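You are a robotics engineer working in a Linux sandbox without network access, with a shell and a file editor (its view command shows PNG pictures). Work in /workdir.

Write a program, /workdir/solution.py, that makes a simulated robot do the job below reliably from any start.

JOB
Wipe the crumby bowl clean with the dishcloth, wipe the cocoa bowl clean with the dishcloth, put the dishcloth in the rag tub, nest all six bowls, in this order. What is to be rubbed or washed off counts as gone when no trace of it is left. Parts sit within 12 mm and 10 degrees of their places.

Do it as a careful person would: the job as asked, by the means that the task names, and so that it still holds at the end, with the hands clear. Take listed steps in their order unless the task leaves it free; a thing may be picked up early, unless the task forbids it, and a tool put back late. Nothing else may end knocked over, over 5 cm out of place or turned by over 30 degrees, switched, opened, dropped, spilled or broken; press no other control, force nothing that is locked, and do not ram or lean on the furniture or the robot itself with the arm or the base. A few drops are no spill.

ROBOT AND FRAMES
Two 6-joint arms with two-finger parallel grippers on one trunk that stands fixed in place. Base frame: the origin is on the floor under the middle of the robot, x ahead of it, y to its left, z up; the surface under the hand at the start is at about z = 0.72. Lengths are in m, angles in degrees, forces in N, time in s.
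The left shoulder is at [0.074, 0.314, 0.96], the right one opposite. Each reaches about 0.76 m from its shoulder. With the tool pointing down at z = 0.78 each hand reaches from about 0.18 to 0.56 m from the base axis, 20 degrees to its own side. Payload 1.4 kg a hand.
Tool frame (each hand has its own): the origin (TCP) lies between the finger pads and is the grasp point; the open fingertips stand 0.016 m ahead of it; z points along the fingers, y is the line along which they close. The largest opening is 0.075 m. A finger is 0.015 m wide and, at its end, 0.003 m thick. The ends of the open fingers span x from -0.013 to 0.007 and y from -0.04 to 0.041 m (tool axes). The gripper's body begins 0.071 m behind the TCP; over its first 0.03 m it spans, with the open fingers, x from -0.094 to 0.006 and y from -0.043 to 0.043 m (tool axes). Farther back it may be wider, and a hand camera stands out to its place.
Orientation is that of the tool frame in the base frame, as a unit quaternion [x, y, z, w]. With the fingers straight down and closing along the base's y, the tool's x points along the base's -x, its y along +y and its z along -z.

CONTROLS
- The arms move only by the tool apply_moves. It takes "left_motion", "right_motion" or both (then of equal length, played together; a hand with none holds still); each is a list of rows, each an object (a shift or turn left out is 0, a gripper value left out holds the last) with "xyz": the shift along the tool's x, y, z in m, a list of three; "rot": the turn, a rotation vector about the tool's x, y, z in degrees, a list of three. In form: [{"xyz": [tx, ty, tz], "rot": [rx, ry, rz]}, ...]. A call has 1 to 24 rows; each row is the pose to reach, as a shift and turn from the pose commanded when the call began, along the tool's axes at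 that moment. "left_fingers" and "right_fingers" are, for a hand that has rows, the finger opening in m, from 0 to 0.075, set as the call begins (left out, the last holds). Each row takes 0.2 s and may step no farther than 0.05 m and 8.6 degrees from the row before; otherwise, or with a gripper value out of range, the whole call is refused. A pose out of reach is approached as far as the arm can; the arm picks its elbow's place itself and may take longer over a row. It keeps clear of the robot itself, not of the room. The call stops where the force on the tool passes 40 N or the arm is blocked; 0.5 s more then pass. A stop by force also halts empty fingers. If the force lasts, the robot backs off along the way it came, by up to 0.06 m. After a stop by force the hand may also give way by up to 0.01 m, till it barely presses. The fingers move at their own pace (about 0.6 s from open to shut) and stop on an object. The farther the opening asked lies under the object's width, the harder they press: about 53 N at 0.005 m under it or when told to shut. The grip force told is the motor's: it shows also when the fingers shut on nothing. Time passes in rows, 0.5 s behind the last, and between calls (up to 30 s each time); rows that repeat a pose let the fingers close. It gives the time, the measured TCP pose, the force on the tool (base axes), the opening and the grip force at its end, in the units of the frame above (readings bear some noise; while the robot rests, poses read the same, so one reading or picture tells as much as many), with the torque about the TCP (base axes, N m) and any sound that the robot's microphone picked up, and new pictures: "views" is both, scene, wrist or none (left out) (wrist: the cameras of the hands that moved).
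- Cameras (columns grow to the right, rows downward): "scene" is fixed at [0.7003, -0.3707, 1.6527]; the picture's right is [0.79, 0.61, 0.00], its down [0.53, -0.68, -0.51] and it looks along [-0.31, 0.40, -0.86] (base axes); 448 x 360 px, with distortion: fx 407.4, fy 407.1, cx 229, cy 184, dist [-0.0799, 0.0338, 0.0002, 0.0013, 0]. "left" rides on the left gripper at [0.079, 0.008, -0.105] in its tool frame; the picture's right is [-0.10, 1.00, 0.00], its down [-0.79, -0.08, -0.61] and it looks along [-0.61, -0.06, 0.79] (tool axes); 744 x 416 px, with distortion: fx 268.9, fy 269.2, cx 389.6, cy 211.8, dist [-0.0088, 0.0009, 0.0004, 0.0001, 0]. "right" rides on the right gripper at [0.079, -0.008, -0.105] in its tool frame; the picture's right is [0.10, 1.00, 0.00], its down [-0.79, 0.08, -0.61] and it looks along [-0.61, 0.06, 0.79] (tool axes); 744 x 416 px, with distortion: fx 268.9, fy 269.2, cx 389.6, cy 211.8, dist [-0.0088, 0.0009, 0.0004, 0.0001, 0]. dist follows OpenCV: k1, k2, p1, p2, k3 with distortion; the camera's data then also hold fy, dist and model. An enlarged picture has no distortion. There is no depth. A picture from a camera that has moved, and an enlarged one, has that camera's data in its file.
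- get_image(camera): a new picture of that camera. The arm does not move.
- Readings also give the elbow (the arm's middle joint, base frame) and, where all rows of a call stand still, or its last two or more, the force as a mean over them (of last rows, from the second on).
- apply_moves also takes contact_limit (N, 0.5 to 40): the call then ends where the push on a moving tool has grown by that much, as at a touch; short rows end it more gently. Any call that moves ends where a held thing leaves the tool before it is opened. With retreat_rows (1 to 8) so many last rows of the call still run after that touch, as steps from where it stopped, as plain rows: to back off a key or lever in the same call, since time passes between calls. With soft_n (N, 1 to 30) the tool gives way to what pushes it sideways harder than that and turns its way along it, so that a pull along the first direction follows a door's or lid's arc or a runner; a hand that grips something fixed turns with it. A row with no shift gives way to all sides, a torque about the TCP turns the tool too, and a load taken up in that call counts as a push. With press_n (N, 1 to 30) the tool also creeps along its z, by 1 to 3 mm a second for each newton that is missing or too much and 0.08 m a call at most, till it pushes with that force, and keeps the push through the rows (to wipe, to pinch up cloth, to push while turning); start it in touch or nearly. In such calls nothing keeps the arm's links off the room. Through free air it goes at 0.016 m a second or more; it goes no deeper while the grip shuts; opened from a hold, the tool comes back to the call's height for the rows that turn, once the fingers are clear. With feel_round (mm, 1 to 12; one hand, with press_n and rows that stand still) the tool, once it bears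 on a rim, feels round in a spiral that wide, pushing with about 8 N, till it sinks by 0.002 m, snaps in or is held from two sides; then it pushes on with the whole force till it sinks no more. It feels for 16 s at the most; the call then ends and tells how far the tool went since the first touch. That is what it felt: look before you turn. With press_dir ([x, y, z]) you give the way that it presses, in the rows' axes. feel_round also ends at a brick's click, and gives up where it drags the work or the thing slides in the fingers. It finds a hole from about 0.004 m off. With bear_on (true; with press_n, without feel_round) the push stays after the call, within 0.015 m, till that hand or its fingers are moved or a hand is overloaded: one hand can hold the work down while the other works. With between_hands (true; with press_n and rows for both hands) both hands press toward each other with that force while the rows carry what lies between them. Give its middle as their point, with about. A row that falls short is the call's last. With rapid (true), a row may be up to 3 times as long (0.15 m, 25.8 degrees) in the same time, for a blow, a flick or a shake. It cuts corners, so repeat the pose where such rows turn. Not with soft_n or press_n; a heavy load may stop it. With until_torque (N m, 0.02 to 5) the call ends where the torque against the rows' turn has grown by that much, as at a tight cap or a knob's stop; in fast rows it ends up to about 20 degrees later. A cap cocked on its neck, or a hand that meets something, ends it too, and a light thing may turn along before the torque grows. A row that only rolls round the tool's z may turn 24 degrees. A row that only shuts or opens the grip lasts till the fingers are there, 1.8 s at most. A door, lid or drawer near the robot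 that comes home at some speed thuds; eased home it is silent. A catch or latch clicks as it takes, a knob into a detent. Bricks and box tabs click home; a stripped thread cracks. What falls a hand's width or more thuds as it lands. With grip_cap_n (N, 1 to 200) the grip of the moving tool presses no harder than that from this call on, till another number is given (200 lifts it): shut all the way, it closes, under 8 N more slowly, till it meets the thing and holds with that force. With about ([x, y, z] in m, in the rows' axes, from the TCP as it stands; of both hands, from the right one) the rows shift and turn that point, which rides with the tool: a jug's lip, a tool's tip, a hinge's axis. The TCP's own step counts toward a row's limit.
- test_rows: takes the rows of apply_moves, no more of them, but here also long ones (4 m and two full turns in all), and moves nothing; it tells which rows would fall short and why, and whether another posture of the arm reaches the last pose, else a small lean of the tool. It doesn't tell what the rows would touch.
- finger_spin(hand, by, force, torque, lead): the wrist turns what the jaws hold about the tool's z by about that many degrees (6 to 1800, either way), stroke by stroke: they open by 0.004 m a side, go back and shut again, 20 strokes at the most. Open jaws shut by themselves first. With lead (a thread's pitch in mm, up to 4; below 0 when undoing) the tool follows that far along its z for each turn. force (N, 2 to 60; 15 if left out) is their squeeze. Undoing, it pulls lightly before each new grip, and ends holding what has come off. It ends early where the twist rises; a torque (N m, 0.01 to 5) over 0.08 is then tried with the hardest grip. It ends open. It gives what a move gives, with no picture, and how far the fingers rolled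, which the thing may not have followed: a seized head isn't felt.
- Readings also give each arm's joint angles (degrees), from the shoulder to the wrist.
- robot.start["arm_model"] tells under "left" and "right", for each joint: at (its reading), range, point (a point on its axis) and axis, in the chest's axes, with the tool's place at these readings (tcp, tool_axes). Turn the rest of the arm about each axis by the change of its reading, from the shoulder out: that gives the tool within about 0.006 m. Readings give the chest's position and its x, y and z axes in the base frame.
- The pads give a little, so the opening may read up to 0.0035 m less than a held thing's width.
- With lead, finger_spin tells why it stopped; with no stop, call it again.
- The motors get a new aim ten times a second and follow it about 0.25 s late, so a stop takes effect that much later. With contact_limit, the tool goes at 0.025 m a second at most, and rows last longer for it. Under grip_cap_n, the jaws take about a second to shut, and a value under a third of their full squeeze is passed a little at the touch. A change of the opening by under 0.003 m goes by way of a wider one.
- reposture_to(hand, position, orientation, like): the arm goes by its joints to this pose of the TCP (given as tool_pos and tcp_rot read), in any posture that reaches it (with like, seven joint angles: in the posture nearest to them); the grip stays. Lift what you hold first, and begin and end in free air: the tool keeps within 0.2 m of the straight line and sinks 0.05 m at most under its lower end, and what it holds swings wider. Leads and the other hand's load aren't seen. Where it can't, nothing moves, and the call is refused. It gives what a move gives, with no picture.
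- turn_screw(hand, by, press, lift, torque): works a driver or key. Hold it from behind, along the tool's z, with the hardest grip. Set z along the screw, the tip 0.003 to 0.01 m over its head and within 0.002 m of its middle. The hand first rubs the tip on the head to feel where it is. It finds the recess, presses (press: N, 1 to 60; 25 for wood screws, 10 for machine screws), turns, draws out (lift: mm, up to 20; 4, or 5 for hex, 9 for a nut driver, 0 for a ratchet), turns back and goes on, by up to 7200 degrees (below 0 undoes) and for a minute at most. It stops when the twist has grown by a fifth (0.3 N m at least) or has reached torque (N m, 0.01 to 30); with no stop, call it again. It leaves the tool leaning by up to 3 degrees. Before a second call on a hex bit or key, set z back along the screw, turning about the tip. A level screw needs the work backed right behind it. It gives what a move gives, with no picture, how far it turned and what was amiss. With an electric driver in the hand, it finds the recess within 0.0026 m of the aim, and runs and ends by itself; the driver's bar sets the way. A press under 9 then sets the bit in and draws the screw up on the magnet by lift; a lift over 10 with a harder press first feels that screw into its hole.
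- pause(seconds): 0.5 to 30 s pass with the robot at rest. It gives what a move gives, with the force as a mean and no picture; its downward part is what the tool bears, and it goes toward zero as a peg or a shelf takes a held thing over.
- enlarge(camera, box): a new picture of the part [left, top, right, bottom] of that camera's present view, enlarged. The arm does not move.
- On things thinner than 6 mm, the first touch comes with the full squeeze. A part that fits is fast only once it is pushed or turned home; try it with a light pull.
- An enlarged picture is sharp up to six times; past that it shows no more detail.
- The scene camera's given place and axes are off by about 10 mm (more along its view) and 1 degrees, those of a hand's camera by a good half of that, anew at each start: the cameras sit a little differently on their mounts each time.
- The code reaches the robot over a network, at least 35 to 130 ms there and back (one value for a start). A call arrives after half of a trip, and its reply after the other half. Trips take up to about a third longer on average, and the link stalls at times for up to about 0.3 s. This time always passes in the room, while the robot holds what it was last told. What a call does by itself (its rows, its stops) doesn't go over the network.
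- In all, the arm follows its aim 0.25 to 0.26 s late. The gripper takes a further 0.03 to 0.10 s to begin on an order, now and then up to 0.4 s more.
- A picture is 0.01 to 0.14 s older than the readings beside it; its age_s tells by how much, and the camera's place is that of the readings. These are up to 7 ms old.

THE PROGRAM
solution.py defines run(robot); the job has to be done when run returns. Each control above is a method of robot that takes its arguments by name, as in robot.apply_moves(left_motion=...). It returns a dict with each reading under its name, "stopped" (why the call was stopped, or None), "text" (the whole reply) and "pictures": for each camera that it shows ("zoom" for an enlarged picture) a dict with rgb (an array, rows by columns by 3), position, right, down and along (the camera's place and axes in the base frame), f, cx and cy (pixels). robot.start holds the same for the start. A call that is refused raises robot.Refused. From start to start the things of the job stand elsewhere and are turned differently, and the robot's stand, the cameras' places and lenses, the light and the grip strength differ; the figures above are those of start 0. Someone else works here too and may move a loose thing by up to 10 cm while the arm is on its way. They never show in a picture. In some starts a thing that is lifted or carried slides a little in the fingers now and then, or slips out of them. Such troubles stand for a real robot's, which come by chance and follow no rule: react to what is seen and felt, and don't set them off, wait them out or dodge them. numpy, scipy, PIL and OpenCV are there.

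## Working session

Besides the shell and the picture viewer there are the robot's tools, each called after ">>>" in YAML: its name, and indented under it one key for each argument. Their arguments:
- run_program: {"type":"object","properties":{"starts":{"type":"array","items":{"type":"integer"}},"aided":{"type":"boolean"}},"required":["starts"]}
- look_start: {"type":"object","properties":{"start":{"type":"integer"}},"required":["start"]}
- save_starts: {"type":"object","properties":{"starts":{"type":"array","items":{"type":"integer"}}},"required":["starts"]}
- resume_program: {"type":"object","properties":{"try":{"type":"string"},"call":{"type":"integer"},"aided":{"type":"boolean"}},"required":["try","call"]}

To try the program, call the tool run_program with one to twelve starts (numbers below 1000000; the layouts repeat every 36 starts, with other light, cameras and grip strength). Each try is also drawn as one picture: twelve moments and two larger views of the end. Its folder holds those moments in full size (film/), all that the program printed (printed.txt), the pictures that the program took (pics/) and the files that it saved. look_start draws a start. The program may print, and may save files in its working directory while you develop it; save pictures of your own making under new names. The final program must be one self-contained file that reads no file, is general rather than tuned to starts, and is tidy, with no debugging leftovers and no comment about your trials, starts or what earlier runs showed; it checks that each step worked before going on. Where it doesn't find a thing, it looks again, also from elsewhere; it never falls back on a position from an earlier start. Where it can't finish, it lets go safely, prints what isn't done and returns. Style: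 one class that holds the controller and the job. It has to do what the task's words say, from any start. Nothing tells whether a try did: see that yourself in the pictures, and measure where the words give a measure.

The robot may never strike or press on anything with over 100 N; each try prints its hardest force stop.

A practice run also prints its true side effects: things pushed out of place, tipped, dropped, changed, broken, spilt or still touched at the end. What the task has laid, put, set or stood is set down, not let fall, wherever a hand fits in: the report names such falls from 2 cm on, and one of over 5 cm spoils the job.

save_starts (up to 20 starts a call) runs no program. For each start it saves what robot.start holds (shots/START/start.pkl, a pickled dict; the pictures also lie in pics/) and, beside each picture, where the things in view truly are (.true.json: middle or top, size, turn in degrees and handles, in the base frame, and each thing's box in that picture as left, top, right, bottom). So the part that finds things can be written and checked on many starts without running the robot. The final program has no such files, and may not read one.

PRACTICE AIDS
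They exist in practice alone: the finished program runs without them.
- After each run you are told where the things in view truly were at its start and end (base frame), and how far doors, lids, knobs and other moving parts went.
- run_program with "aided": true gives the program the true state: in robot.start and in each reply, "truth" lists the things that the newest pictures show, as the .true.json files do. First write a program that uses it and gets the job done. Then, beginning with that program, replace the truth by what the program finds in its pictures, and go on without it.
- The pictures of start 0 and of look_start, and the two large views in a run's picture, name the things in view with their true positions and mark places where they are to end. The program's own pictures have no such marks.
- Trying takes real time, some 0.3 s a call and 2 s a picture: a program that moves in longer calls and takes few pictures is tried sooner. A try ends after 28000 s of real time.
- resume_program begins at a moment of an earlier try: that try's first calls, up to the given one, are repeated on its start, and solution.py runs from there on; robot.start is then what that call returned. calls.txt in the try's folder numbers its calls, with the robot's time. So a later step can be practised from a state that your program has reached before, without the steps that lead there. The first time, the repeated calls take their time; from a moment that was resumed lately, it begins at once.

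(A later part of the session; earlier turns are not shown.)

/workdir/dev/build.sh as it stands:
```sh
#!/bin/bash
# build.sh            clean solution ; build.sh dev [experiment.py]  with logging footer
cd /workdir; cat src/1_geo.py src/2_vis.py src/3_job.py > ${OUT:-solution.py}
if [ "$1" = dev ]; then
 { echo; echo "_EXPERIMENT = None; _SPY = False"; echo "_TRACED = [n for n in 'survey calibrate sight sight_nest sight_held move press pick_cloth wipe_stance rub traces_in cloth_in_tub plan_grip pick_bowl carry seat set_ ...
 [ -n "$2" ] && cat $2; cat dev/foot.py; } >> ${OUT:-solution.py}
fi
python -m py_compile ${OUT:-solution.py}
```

>>> run_program:
  starts: [218,74,253,261,243,20,170,171]
  aided: true

```text
start 218: the program ran to its end; ended at 450 s after 307 calls; force stops 0; side effects: none; picture: runs/031_start218/film.png
truly, at the start (base frame, m): dishcloth middle [0.415, -0.398, 0.725]; crumby bowl middle [0.563, -0.01, 0.75], turned -90.0 degrees; cocoa bowl middle [0.421, -0.231, 0.747], turned -93.0 degrees; rag tub top [0.736, -0.295, 0.724], turned -72.0 degrees; prep bowl middle [0.445, 0.186, 0.745], turned -93.0 degrees; prep bowl middle [0.8, 0.214, 0.743], turned -128.0 degrees; prep bowl middle [0.442, 0.38, 0.74], turned -35.0 degrees; prep bowl middle [0.379, 0.024, 0.738], turned -81.0 degrees
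truly, at the end (base frame, m): dishcloth middle [0.747, -0.297, 0.737]; crumby bowl middle [0.561, -0.011, 0.75], turned -64.0 degrees; cocoa bowl middle [0.555, -0.012, 0.749], turned -93.0 degrees; rag tub top [0.736, -0.295, 0.724], turned -72.0 degrees; prep bowl middle [0.553, -0.017, 0.749], turned -92.0 degrees; prep bowl middle [0.553, -0.018, 0.749], turned -134.0 degrees; prep bowl middle [0.558, -0.016, 0.749], turned -68.0 degrees; prep bowl middle [0.562, -0.017, 0.749], turned -90.0 degrees
truly, parts that move: pastry box lid flap turns from 90 (shut) to 0 (open) degrees: 0 at the start, 0 to 0 on the way, 0 at the end; pastry box left lid wing turns from 90 (shut) to 0 (open) degrees: 0 at the start, 0 to 0 on the way, 0 at the end; pastry box lid turns from 90 (shut) to 0 (open) degrees: 0 at the start, 0 to 0 on the way, 0 at the end; pastry box right lid wing turns from 90 (shut) to 0 (open) degrees: 0 at the start, 0 to 0 on the way, 0 at the end
All steps are done.

start 74: the program ran to its end; ended at 379 s after 266 calls; force stops 0; side effects: none; picture: runs/031_start74/film.png
truly, at the start (base frame, m): dishcloth middle [0.415, -0.398, 0.725]; crumby bowl middle [0.563, -0.01, 0.75], turned -90.0 degrees; cocoa bowl middle [0.421, -0.231, 0.747], turned -93.0 degrees; rag tub top [0.736, -0.295, 0.724], turned -72.0 degrees; prep bowl middle [0.445, 0.186, 0.745], turned -93.0 degrees; prep bowl middle [0.8, 0.214, 0.743], turned -128.0 degrees; prep bowl middle [0.442, 0.38, 0.74], turned -35.0 degrees; prep bowl middle [0.379, 0.024, 0.738], turned -81.0 degrees
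truly, at the end (base frame, m): dishcloth middle [0.742, -0.294, 0.736]; crumby bowl middle [0.568, -0.027, 0.75], turned -57.0 degrees; cocoa bowl middle [0.564, -0.023, 0.749], turned -59.0 degrees; rag tub top [0.736, -0.295, 0.724], turned -72.0 degrees; prep bowl middle [0.565, -0.023, 0.749], turned -99.0 degrees; prep bowl middle [0.56, -0.025, 0.749], turned -128.0 degrees; prep bowl middle [0.564, -0.029, 0.749], turned -90.0 degrees; prep bowl middle [0.566, -0.024, 0.749], turned -81.0 degrees
truly, parts that move: pastry box lid flap turns from 90 (shut) to 0 (open) degrees: 0 at the start, 0 to 0 on the way, 0 at the end; pastry box left lid wing turns from 90 (shut) to 0 (open) degrees: 0 at the start, 0 to 0 on the way, 0 at the end; pastry box lid turns from 90 (shut) to 0 (open) degrees: 0 at the start, 0 to 0 on the way, 0 at the end; pastry box right lid wing turns from 90 (shut) to 0 (open) degrees: 0 at the start, 0 to 0 on the way, 0 at the end
All steps are done.

start 253: the program ran to its end; ended at 343 s after 233 calls; force stops 0; side effects: none; picture: runs/031_start253/film.png
truly, at the start (base frame, m): dishcloth middle [0.415, -0.398, 0.725]; crumby bowl middle [0.563, -0.01, 0.75], turned -90.0 degrees; cocoa bowl middle [0.423, -0.229, 0.747], turned -86.0 degrees; rag tub top [0.745, -0.249, 0.724], turned -127.0 degrees; prep bowl middle [0.398, 0.196, 0.745], turned -93.0 degrees; prep bowl middle [0.603, 0.244, 0.743], turned 166.0 degrees; prep bowl middle [0.388, 0.411, 0.74], turned 35.0 degrees; prep bowl middle [0.367, -0.025, 0.738], turned -70.0 degrees
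truly, at the end (base frame, m): dishcloth middle [0.747, -0.244, 0.735]; crumby bowl middle [0.557, -0.035, 0.75], turned -55.0 degrees; cocoa bowl middle [0.559, -0.032, 0.749], turned -80.0 degrees; rag tub top [0.745, -0.249, 0.724], turned -127.0 degrees; prep bowl middle [0.558, -0.034, 0.749], turned -109.0 degrees; prep bowl middle [0.561, -0.034, 0.749], turned 172.0 degrees; prep bowl middle [0.558, -0.036, 0.749], turned -10.0 degrees; prep bowl middle [0.562, -0.036, 0.749], turned -87.0 degrees
truly, parts that move: pastry box lid flap turns from 90 (shut) to 0 (open) degrees: 0 at the start, 0 to 0 on the way, 0 at the end; pastry box left lid wing turns from 90 (shut) to 0 (open) degrees: 0 at the start, 0 to 0 on the way, 0 at the end; pastry box lid turns from 90 (shut) to 0 (open) degrees: 0 at the start, 0 to 0 on the way, 0 at the end; pastry box right lid wing turns from 90 (shut) to 0 (open) degrees: 0 at the start, 0 to 0 on the way, 0 at the end
All steps are done.

start 261: the program ran to its end; ended at 340 s after 237 calls; force stops 0; side effects: none; picture: runs/031_start261/film.png
truly, at the start (base frame, m): dishcloth middle [0.415, -0.398, 0.725]; crumby bowl middle [0.563, -0.01, 0.75], turned -90.0 degrees; cocoa bowl middle [0.429, -0.219, 0.747], turned -91.0 degrees; rag tub top [0.71, -0.314, 0.724], turned -85.0 degrees; prep bowl middle [0.419, 0.203, 0.745], turned -100.0 degrees; prep bowl middle [0.652, 0.218, 0.743], turned 5.0 degrees; prep bowl middle [0.478, 0.397, 0.74], turned 115.0 degrees; prep bowl middle [0.372, 0.021, 0.738], turned -85.0 degrees; rag tub middle [0.71, -0.314, 0.758], turned -85.0 degrees
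truly, at the end (base frame, m): dishcloth middle [0.712, -0.31, 0.737]; crumby bowl middle [0.546, -0.04, 0.75], turned -98.0 degrees; cocoa bowl middle [0.548, -0.036, 0.749], turned -91.0 degrees; rag tub top [0.71, -0.314, 0.724], turned -85.0 degrees; prep bowl middle [0.545, -0.037, 0.749], turned -117.0 degrees; prep bowl middle [0.544, -0.041, 0.749], turned 8.0 degrees; prep bowl middle [0.547, -0.043, 0.749], turned 67.0 degrees; prep bowl middle [0.55, -0.039, 0.749], turned -90.0 degrees
truly, parts that move: pastry box lid flap turns from 90 (shut) to 0 (open) degrees: 0 at the start, 0 to 0 on the way, 0 at the end; pastry box lid turns from 90 (shut) to 0 (open) degrees: 0 at the start, 0 to 0 on the way, 0 at the end; pastry box left lid wing turns from 90 (shut) to 0 (open) degrees: 0 at the start, 0 to 0 on the way, 0 at the end; pastry box right lid wing turns from 90 (shut) to 0 (open) degrees: 0 at the start, 0 to 0 on the way, 0 at the end
All steps are done.

start 243: the program ran to its end; ended at 367 s after 275 calls; force stops 0; side effects: none; picture: runs/031_start243/film.png
truly, at the start (base frame, m): dishcloth middle [0.415, -0.298, 0.725]; crumby bowl middle [0.563, 0.09, 0.75], turned -90.0 degrees; cocoa bowl middle [0.432, -0.11, 0.747], turned -90.0 degrees; rag tub top [0.717, -0.195, 0.724], turned -82.0 degrees; prep bowl middle [0.475, 0.299, 0.745], turned -84.0 degrees; prep bowl middle [0.71, 0.307, 0.743], turned -167.0 degrees; prep bowl middle [0.498, 0.496, 0.74], turned 112.0 degrees; prep bowl middle [0.391, 0.128, 0.738], turned -94.0 degrees
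truly, at the end (base frame, m): dishcloth middle [0.72, -0.196, 0.738]; crumby bowl middle [0.482, 0.101, 0.75], turned -64.0 degrees; cocoa bowl middle [0.486, 0.105, 0.749], turned -87.0 degrees; rag tub top [0.716, -0.196, 0.724], turned -81.0 degrees; prep bowl middle [0.485, 0.102, 0.749], turned -66.0 degrees; prep bowl middle [0.487, 0.099, 0.749], turned -177.0 degrees; prep bowl middle [0.486, 0.103, 0.749], turned 67.0 degrees; prep bowl middle [0.486, 0.099, 0.749], turned -48.0 degrees
truly, parts that move: pastry box lid flap turns from 90 (shut) to 0 (open) degrees: 0 at the start, 0 to 0 on the way, 0 at the end; pastry box left lid wing turns from 90 (shut) to 0 (open) degrees: 0 at the start, 0 to 0 on the way, 0 at the end; pastry box lid turns from 90 (shut) to 0 (open) degrees: 0 at the start, 0 to 0 on the way, 0 at the end; pastry box right lid wing turns from 90 (shut) to 0 (open) degrees: 0 at the start, 0 to 0 on the way, 0 at the end
All steps are done.

start 20: the program ran to its end; ended at 310 s after 220 calls; force stops 0; side effects: none; picture: runs/031_start20/film.png
truly, at the start (base frame, m): dishcloth middle [0.315, -0.398, 0.725]; crumby bowl middle [0.463, -0.01, 0.75], turned -90.0 degrees; cocoa bowl middle [0.319, -0.231, 0.747], turned -92.0 degrees; rag tub top [0.554, -0.258, 0.724], turned -124.0 degrees; prep bowl middle [0.317, 0.185, 0.745], turned -93.0 degrees; prep bowl middle [0.683, 0.168, 0.743], turned 120.0 degrees; prep bowl middle [0.431, 0.372, 0.74], turned -28.0 degrees; prep bowl middle [0.259, -0.049, 0.738], turned -84.0 degrees; rag tub middle [0.554, -0.258, 0.758], turned -124.0 degrees
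truly, at the end (base frame, m): dishcloth middle [0.557, -0.252, 0.736]; crumby bowl middle [0.478, -0.03, 0.75], turned -86.0 degrees; cocoa bowl middle [0.478, -0.03, 0.749], turned -130.0 degrees; rag tub top [0.554, -0.258, 0.724], turned -124.0 degrees; prep bowl middle [0.476, -0.034, 0.749], turned -92.0 degrees; prep bowl middle [0.478, -0.031, 0.749], turned 120.0 degrees; prep bowl middle [0.481, -0.028, 0.749], turned -70.0 degrees; prep bowl middle [0.481, -0.025, 0.749], turned -111.0 degrees; rag tub middle [0.554, -0.258, 0.758], turned -124.0 degrees
truly, parts that move: pastry box lid flap turns from 90 (shut) to 0 (open) degrees: 0 at the start, 0 to 0 on the way, 0 at the end; pastry box left lid wing turns from 90 (shut) to 0 (open) degrees: 0 at the start, 0 to 0 on the way, 0 at the end; pastry box lid turns from 90 (shut) to 0 (open) degrees: 0 at the start, 0 to 0 on the way, 0 at the end; pastry box right lid wing turns from 90 (shut) to 0 (open) degrees: 0 at the start, 0 to 0 on the way, 0 at the end
All steps are done.

start 170: the program ran to its end; ended at 306 s after 221 calls; force stops 0; side effects: none; picture: runs/031_start170/film.png
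truly, at the start (base frame, m): dishcloth middle [0.365, -0.348, 0.725]; crumby bowl middle [0.513, 0.04, 0.75], turned -90.0 degrees; cocoa bowl middle [0.382, -0.16, 0.747], turned -90.0 degrees; rag tub top [0.665, -0.22, 0.724], turned -78.0 degrees; prep bowl middle [0.352, 0.239, 0.745], turned -93.0 degrees; prep bowl middle [0.552, 0.249, 0.743], turned -89.0 degrees; prep bowl middle [0.598, 0.402, 0.74], turned -91.0 degrees; prep bowl middle [0.323, 0.066, 0.738], turned -89.0 degrees; rag tub middle [0.665, -0.22, 0.758], turned -78.0 degrees
truly, at the end (base frame, m): dishcloth middle [0.669, -0.222, 0.736]; crumby bowl middle [0.517, 0.041, 0.75], turned -87.0 degrees; cocoa bowl middle [0.517, 0.046, 0.749], turned -91.0 degrees; rag tub top [0.665, -0.22, 0.724], turned -78.0 degrees; prep bowl middle [0.518, 0.044, 0.749], turned -92.0 degrees; prep bowl middle [0.517, 0.041, 0.749], turned -92.0 degrees; prep bowl middle [0.513, 0.044, 0.749], turned -120.0 degrees; prep bowl middle [0.516, 0.04, 0.749], turned -85.0 degrees
truly, parts that move: pastry box lid flap turns from 90 (shut) to 0 (open) degrees: 0 at the start, 0 to 0 on the way, 0 at the end; pastry box lid turns from 90 (shut) to 0 (open) degrees: 0 at the start, 0 to 0 on the way, 0 at the end; pastry box left lid wing turns from 90 (shut) to 0 (open) degrees: 0 at the start, 0 to 0 on the way, 0 at the end; pastry box right lid wing turns from 90 (shut) to 0 (open) degrees: 0 at the start, 0 to 0 on the way, 0 at the end
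All steps are done.

start 171: the program ran to its end; ended at 355 s after 266 calls; force stops 0; side effects: none; picture: runs/031_start171/film.png
truly, at the start (base frame, m): dishcloth middle [0.415, -0.298, 0.725]; crumby bowl middle [0.563, 0.09, 0.75], turned -90.0 degrees; cocoa bowl middle [0.432, -0.11, 0.747], turned -90.0 degrees; rag tub top [0.717, -0.195, 0.724], turned -82.0 degrees; prep bowl middle [0.475, 0.299, 0.745], turned -84.0 degrees; prep bowl middle [0.71, 0.307, 0.743], turned -167.0 degrees; prep bowl middle [0.498, 0.496, 0.74], turned 112.0 degrees; prep bowl middle [0.391, 0.128, 0.738], turned -94.0 degrees
truly, at the end (base frame, m): dishcloth middle [0.723, -0.194, 0.738]; crumby bowl middle [0.496, 0.089, 0.75], turned -65.0 degrees; cocoa bowl middle [0.498, 0.092, 0.749], turned -88.0 degrees; rag tub top [0.717, -0.195, 0.724], turned -82.0 degrees; prep bowl middle [0.498, 0.09, 0.749], turned -85.0 degrees; prep bowl middle [0.496, 0.088, 0.749], turned 163.0 degrees; prep bowl middle [0.496, 0.091, 0.749], turned 67.0 degrees; prep bowl middle [0.496, 0.087, 0.749], turned -61.0 degrees
truly, parts that move: pastry box lid flap turns from 90 (shut) to 0 (open) degrees: 0 at the start, 0 to 0 on the way, 0 at the end; pastry box left lid wing turns from 90 (shut) to 0 (open) degrees: 0 at the start, 0 to 0 on the way, 0 at the end; pastry box lid turns from 90 (shut) to 0 (open) degrees: 0 at the start, 0 to 0 on the way, 0 at the end; pastry box right lid wing turns from 90 (shut) to 0 (open) degrees: 0 at the start, 0 to 0 on the way, 0 at the end
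All steps are done.
```

```bash
cd /workdir && rm -rf src_v10 && cp -r src src_v10 && dev/build.sh; grep -E "pick_cloth| wipe |stow_cloth|cloth_in_tub|plan_grip|pick_bowl|transfer|read_nest|nudge|search|relocate|put_aside|!!| seat " runs/031_start218/dbg.txt | sed 's/ prep bowl//; s/ bowl//; s/\], \[/ /g; s/, /,/g' | cut -c1-190
```

```text
21-47 t88 pick_cloth right -> None 
21-60 t110 wipe crumby -> True 
60-73 t133 wipe cocoa -> True 
80-82 t148 cloth_in_tub right -> True 
73-82 t148 stow_cloth -> True 
82-82 t148 plan_grip large -> (left,2.618,1,0.506) 
82-82 t148 plan_grip tiny -> (right,3.927,-1,0.332) 
82-82 t148 plan_grip large -> (left,2.618,1,0.506) 
82-82 t148 plan_grip tiny -> (right,3.927,-1,0.332) 
82-82 t148 plan_grip cocoa -> (right,2.880,1,0.506) 
82-90 t158 pick_bowl cocoa right 2.880 1 0.506 -> True 
92-98 t167 seat right -> False 
99-105 t175 seat right -> False 
106-124 t196 seat right -> True 
82-124 t196 transfer cocoa -> True 
126-126 t198 read_nest cocoa -> True [5,-4] TRUE [0.576,-0.023] [4,-2,-1]t0
126-126 t198 plan_grip large -> (left,2.618,1,0.506) 
126-135 t212 pick_bowl large left 2.618 1 0.506 -> True 
137-156 t236 seat left -> True 
126-156 t236 transfer large -> True 
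158-158 t237 read_nest large -> True [9,-7] [-9,-7] TRUE [0.567,-0.014] [-3,6,-1]t0 [3,12,1]t2
158-165 t250 nudge large -> None TRUE [0.574,-0.009] [10,7,2]t2 [20,13,4]t5
167-167 t251 read_nest large -> False [9,-7] [-9,-7] TRUE [0.574,-0.009] [10,7,2]t2 [20,13,4]t5
170-170 t259 read_nest large -> False [9,-7] [-9,-7] TRUE [0.574,-0.009] [10,7,2]t2 [20,13,4]t5
170-179 t273 search crumby -> None 
181-181 t278 read_nest large -> False [9,-7] [-9,-7] TRUE [0.574,-0.009] [10,7,2]t2 [20,13,4]t5
181-181 t278 plan_grip medium -> (left,2.880,-1,0.785) 
181-191 t291 pick_bowl medium left 2.880 -1 0.785 -> True 
193-213 t320 seat left -> True 
181-213 t320 transfer medium -> True 
215-215 t322 read_nest medium -> True [14,6] [-6,-3] [0,22] TRUE [0.561,-0.011] [-5,-1,-1]t0 [-11,1,-1]t0 [-10,1,-1]t0
215-218 t330 nudge medium -> None TRUE [0.561,-0.011] [-5,-1,-1]t0 [-11,1,-1]t0 [-10,1,-1]t0
220-220 t333 read_nest medium -> True [-8,-1] [-13,1] [-12,1] TRUE [0.561,-0.011] [-5,-1,-1]t0 [-11,1,-1]t0 [-10,1,-1]t0
220-228 t346 nudge medium -> None TRUE [0.561,-0.011] [-5,-1,-1]t0 [-8,0,-1]t0 [-3,-1,-1]t0
230-230 t348 read_nest medium -> True [-5,-4] [-7,-4] [-2,-5] TRUE [0.561,-0.011] [-5,-1,-1]t0 [-8,0,-1]t0 [-3,-1,-1]t0
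230-230 t348 plan_grip small -> (left,3.665,-1,0.367) 
230-240 t362 pick_bowl small left 3.665 -1 0.367 -> True 
243-258 t381 seat left -> True 
230-258 t381 transfer small -> True 
260-260 t383 read_nest small -> True [-6,3] [5,13] [5,8] [1,28] TRUE [0.561,-0.011] [-5,-1,-1]t0 [-8,0,-1]t0 [-12,4,-1]t0 [-8,7,-1]t0
260-267 t397 nudge small -> None TRUE [0.561,-0.011] [-6,-1,-1]t0 [-8,-6,-1]t0 [-9,-11,-1]t0 [-9,-17,-1]t0
269-269 t400 read_nest small -> True [-7,-1] [-10,-5] [-11,-10] [-11,-16] TRUE [0.561,-0.011] [-6,-1,-1]t0 [-8,-6,-1]t0 [-9,-11,-1]t0 [-9,-17,-1]t0
269-275 t408 nudge small -> None TRUE [0.561,-0.011] [-6,-1,-1]t0 [-8,-6,-1]t0 [-8,-7,-1]t0 [-6,-2,-1]t0
277-277 t410 read_nest small -> True [-7,-1] [-10,-5] [-10,-6] [-7,-1] TRUE [0.561,-0.011] [-6,-1,-1]t0 [-8,-6,-1]t0 [-8,-7,-1]t0 [-6,-2,-1]t0
277-277 t410 plan_grip tiny -> (left,2.356,-1,0.332) 
277-286 t425 pick_bowl tiny left 2.356 -1 0.332 -> True 
288-290 t430 seat left -> False 
291-304 t444 seat left -> True 
277-304 t444 transfer tiny -> True 
306-306 t445 read_nest tiny -> True [-6,0] [-8,-4] [-8,-5] [-3,-4] [2,-4] TRUE [0.561,-0.011] [-6,-1,-1]t0 [-8,-6,-1]t0 [-8,-7,-1]t0 [-3,-5,-1]t0 [1,-6,-1]t0
```

```bash
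cd /workdir && ls && wc -l src/*.py solution.py && ls runs | tail -20
```

```text
__pycache__
dev
pics
runs
shots
solution.py
src
src_v1
src_v10
src_v2
src_v3
src_v4
src_v5
src_v6
src_v7
src_v8
src_v9
start0
   195 src/1_geo.py
   340 src/2_vis.py
  1108 src/3_job.py
  1643 solution.py
  3286 total
028_start231
028_start232
028_start233
028_start234
028_start235
029_start218
030_start146
030_start218
030_start253
030_start254
030_start289
030_start74
031_start170
031_start171
031_start20
031_start218
031_start243
031_start253
031_start261
031_start74
```

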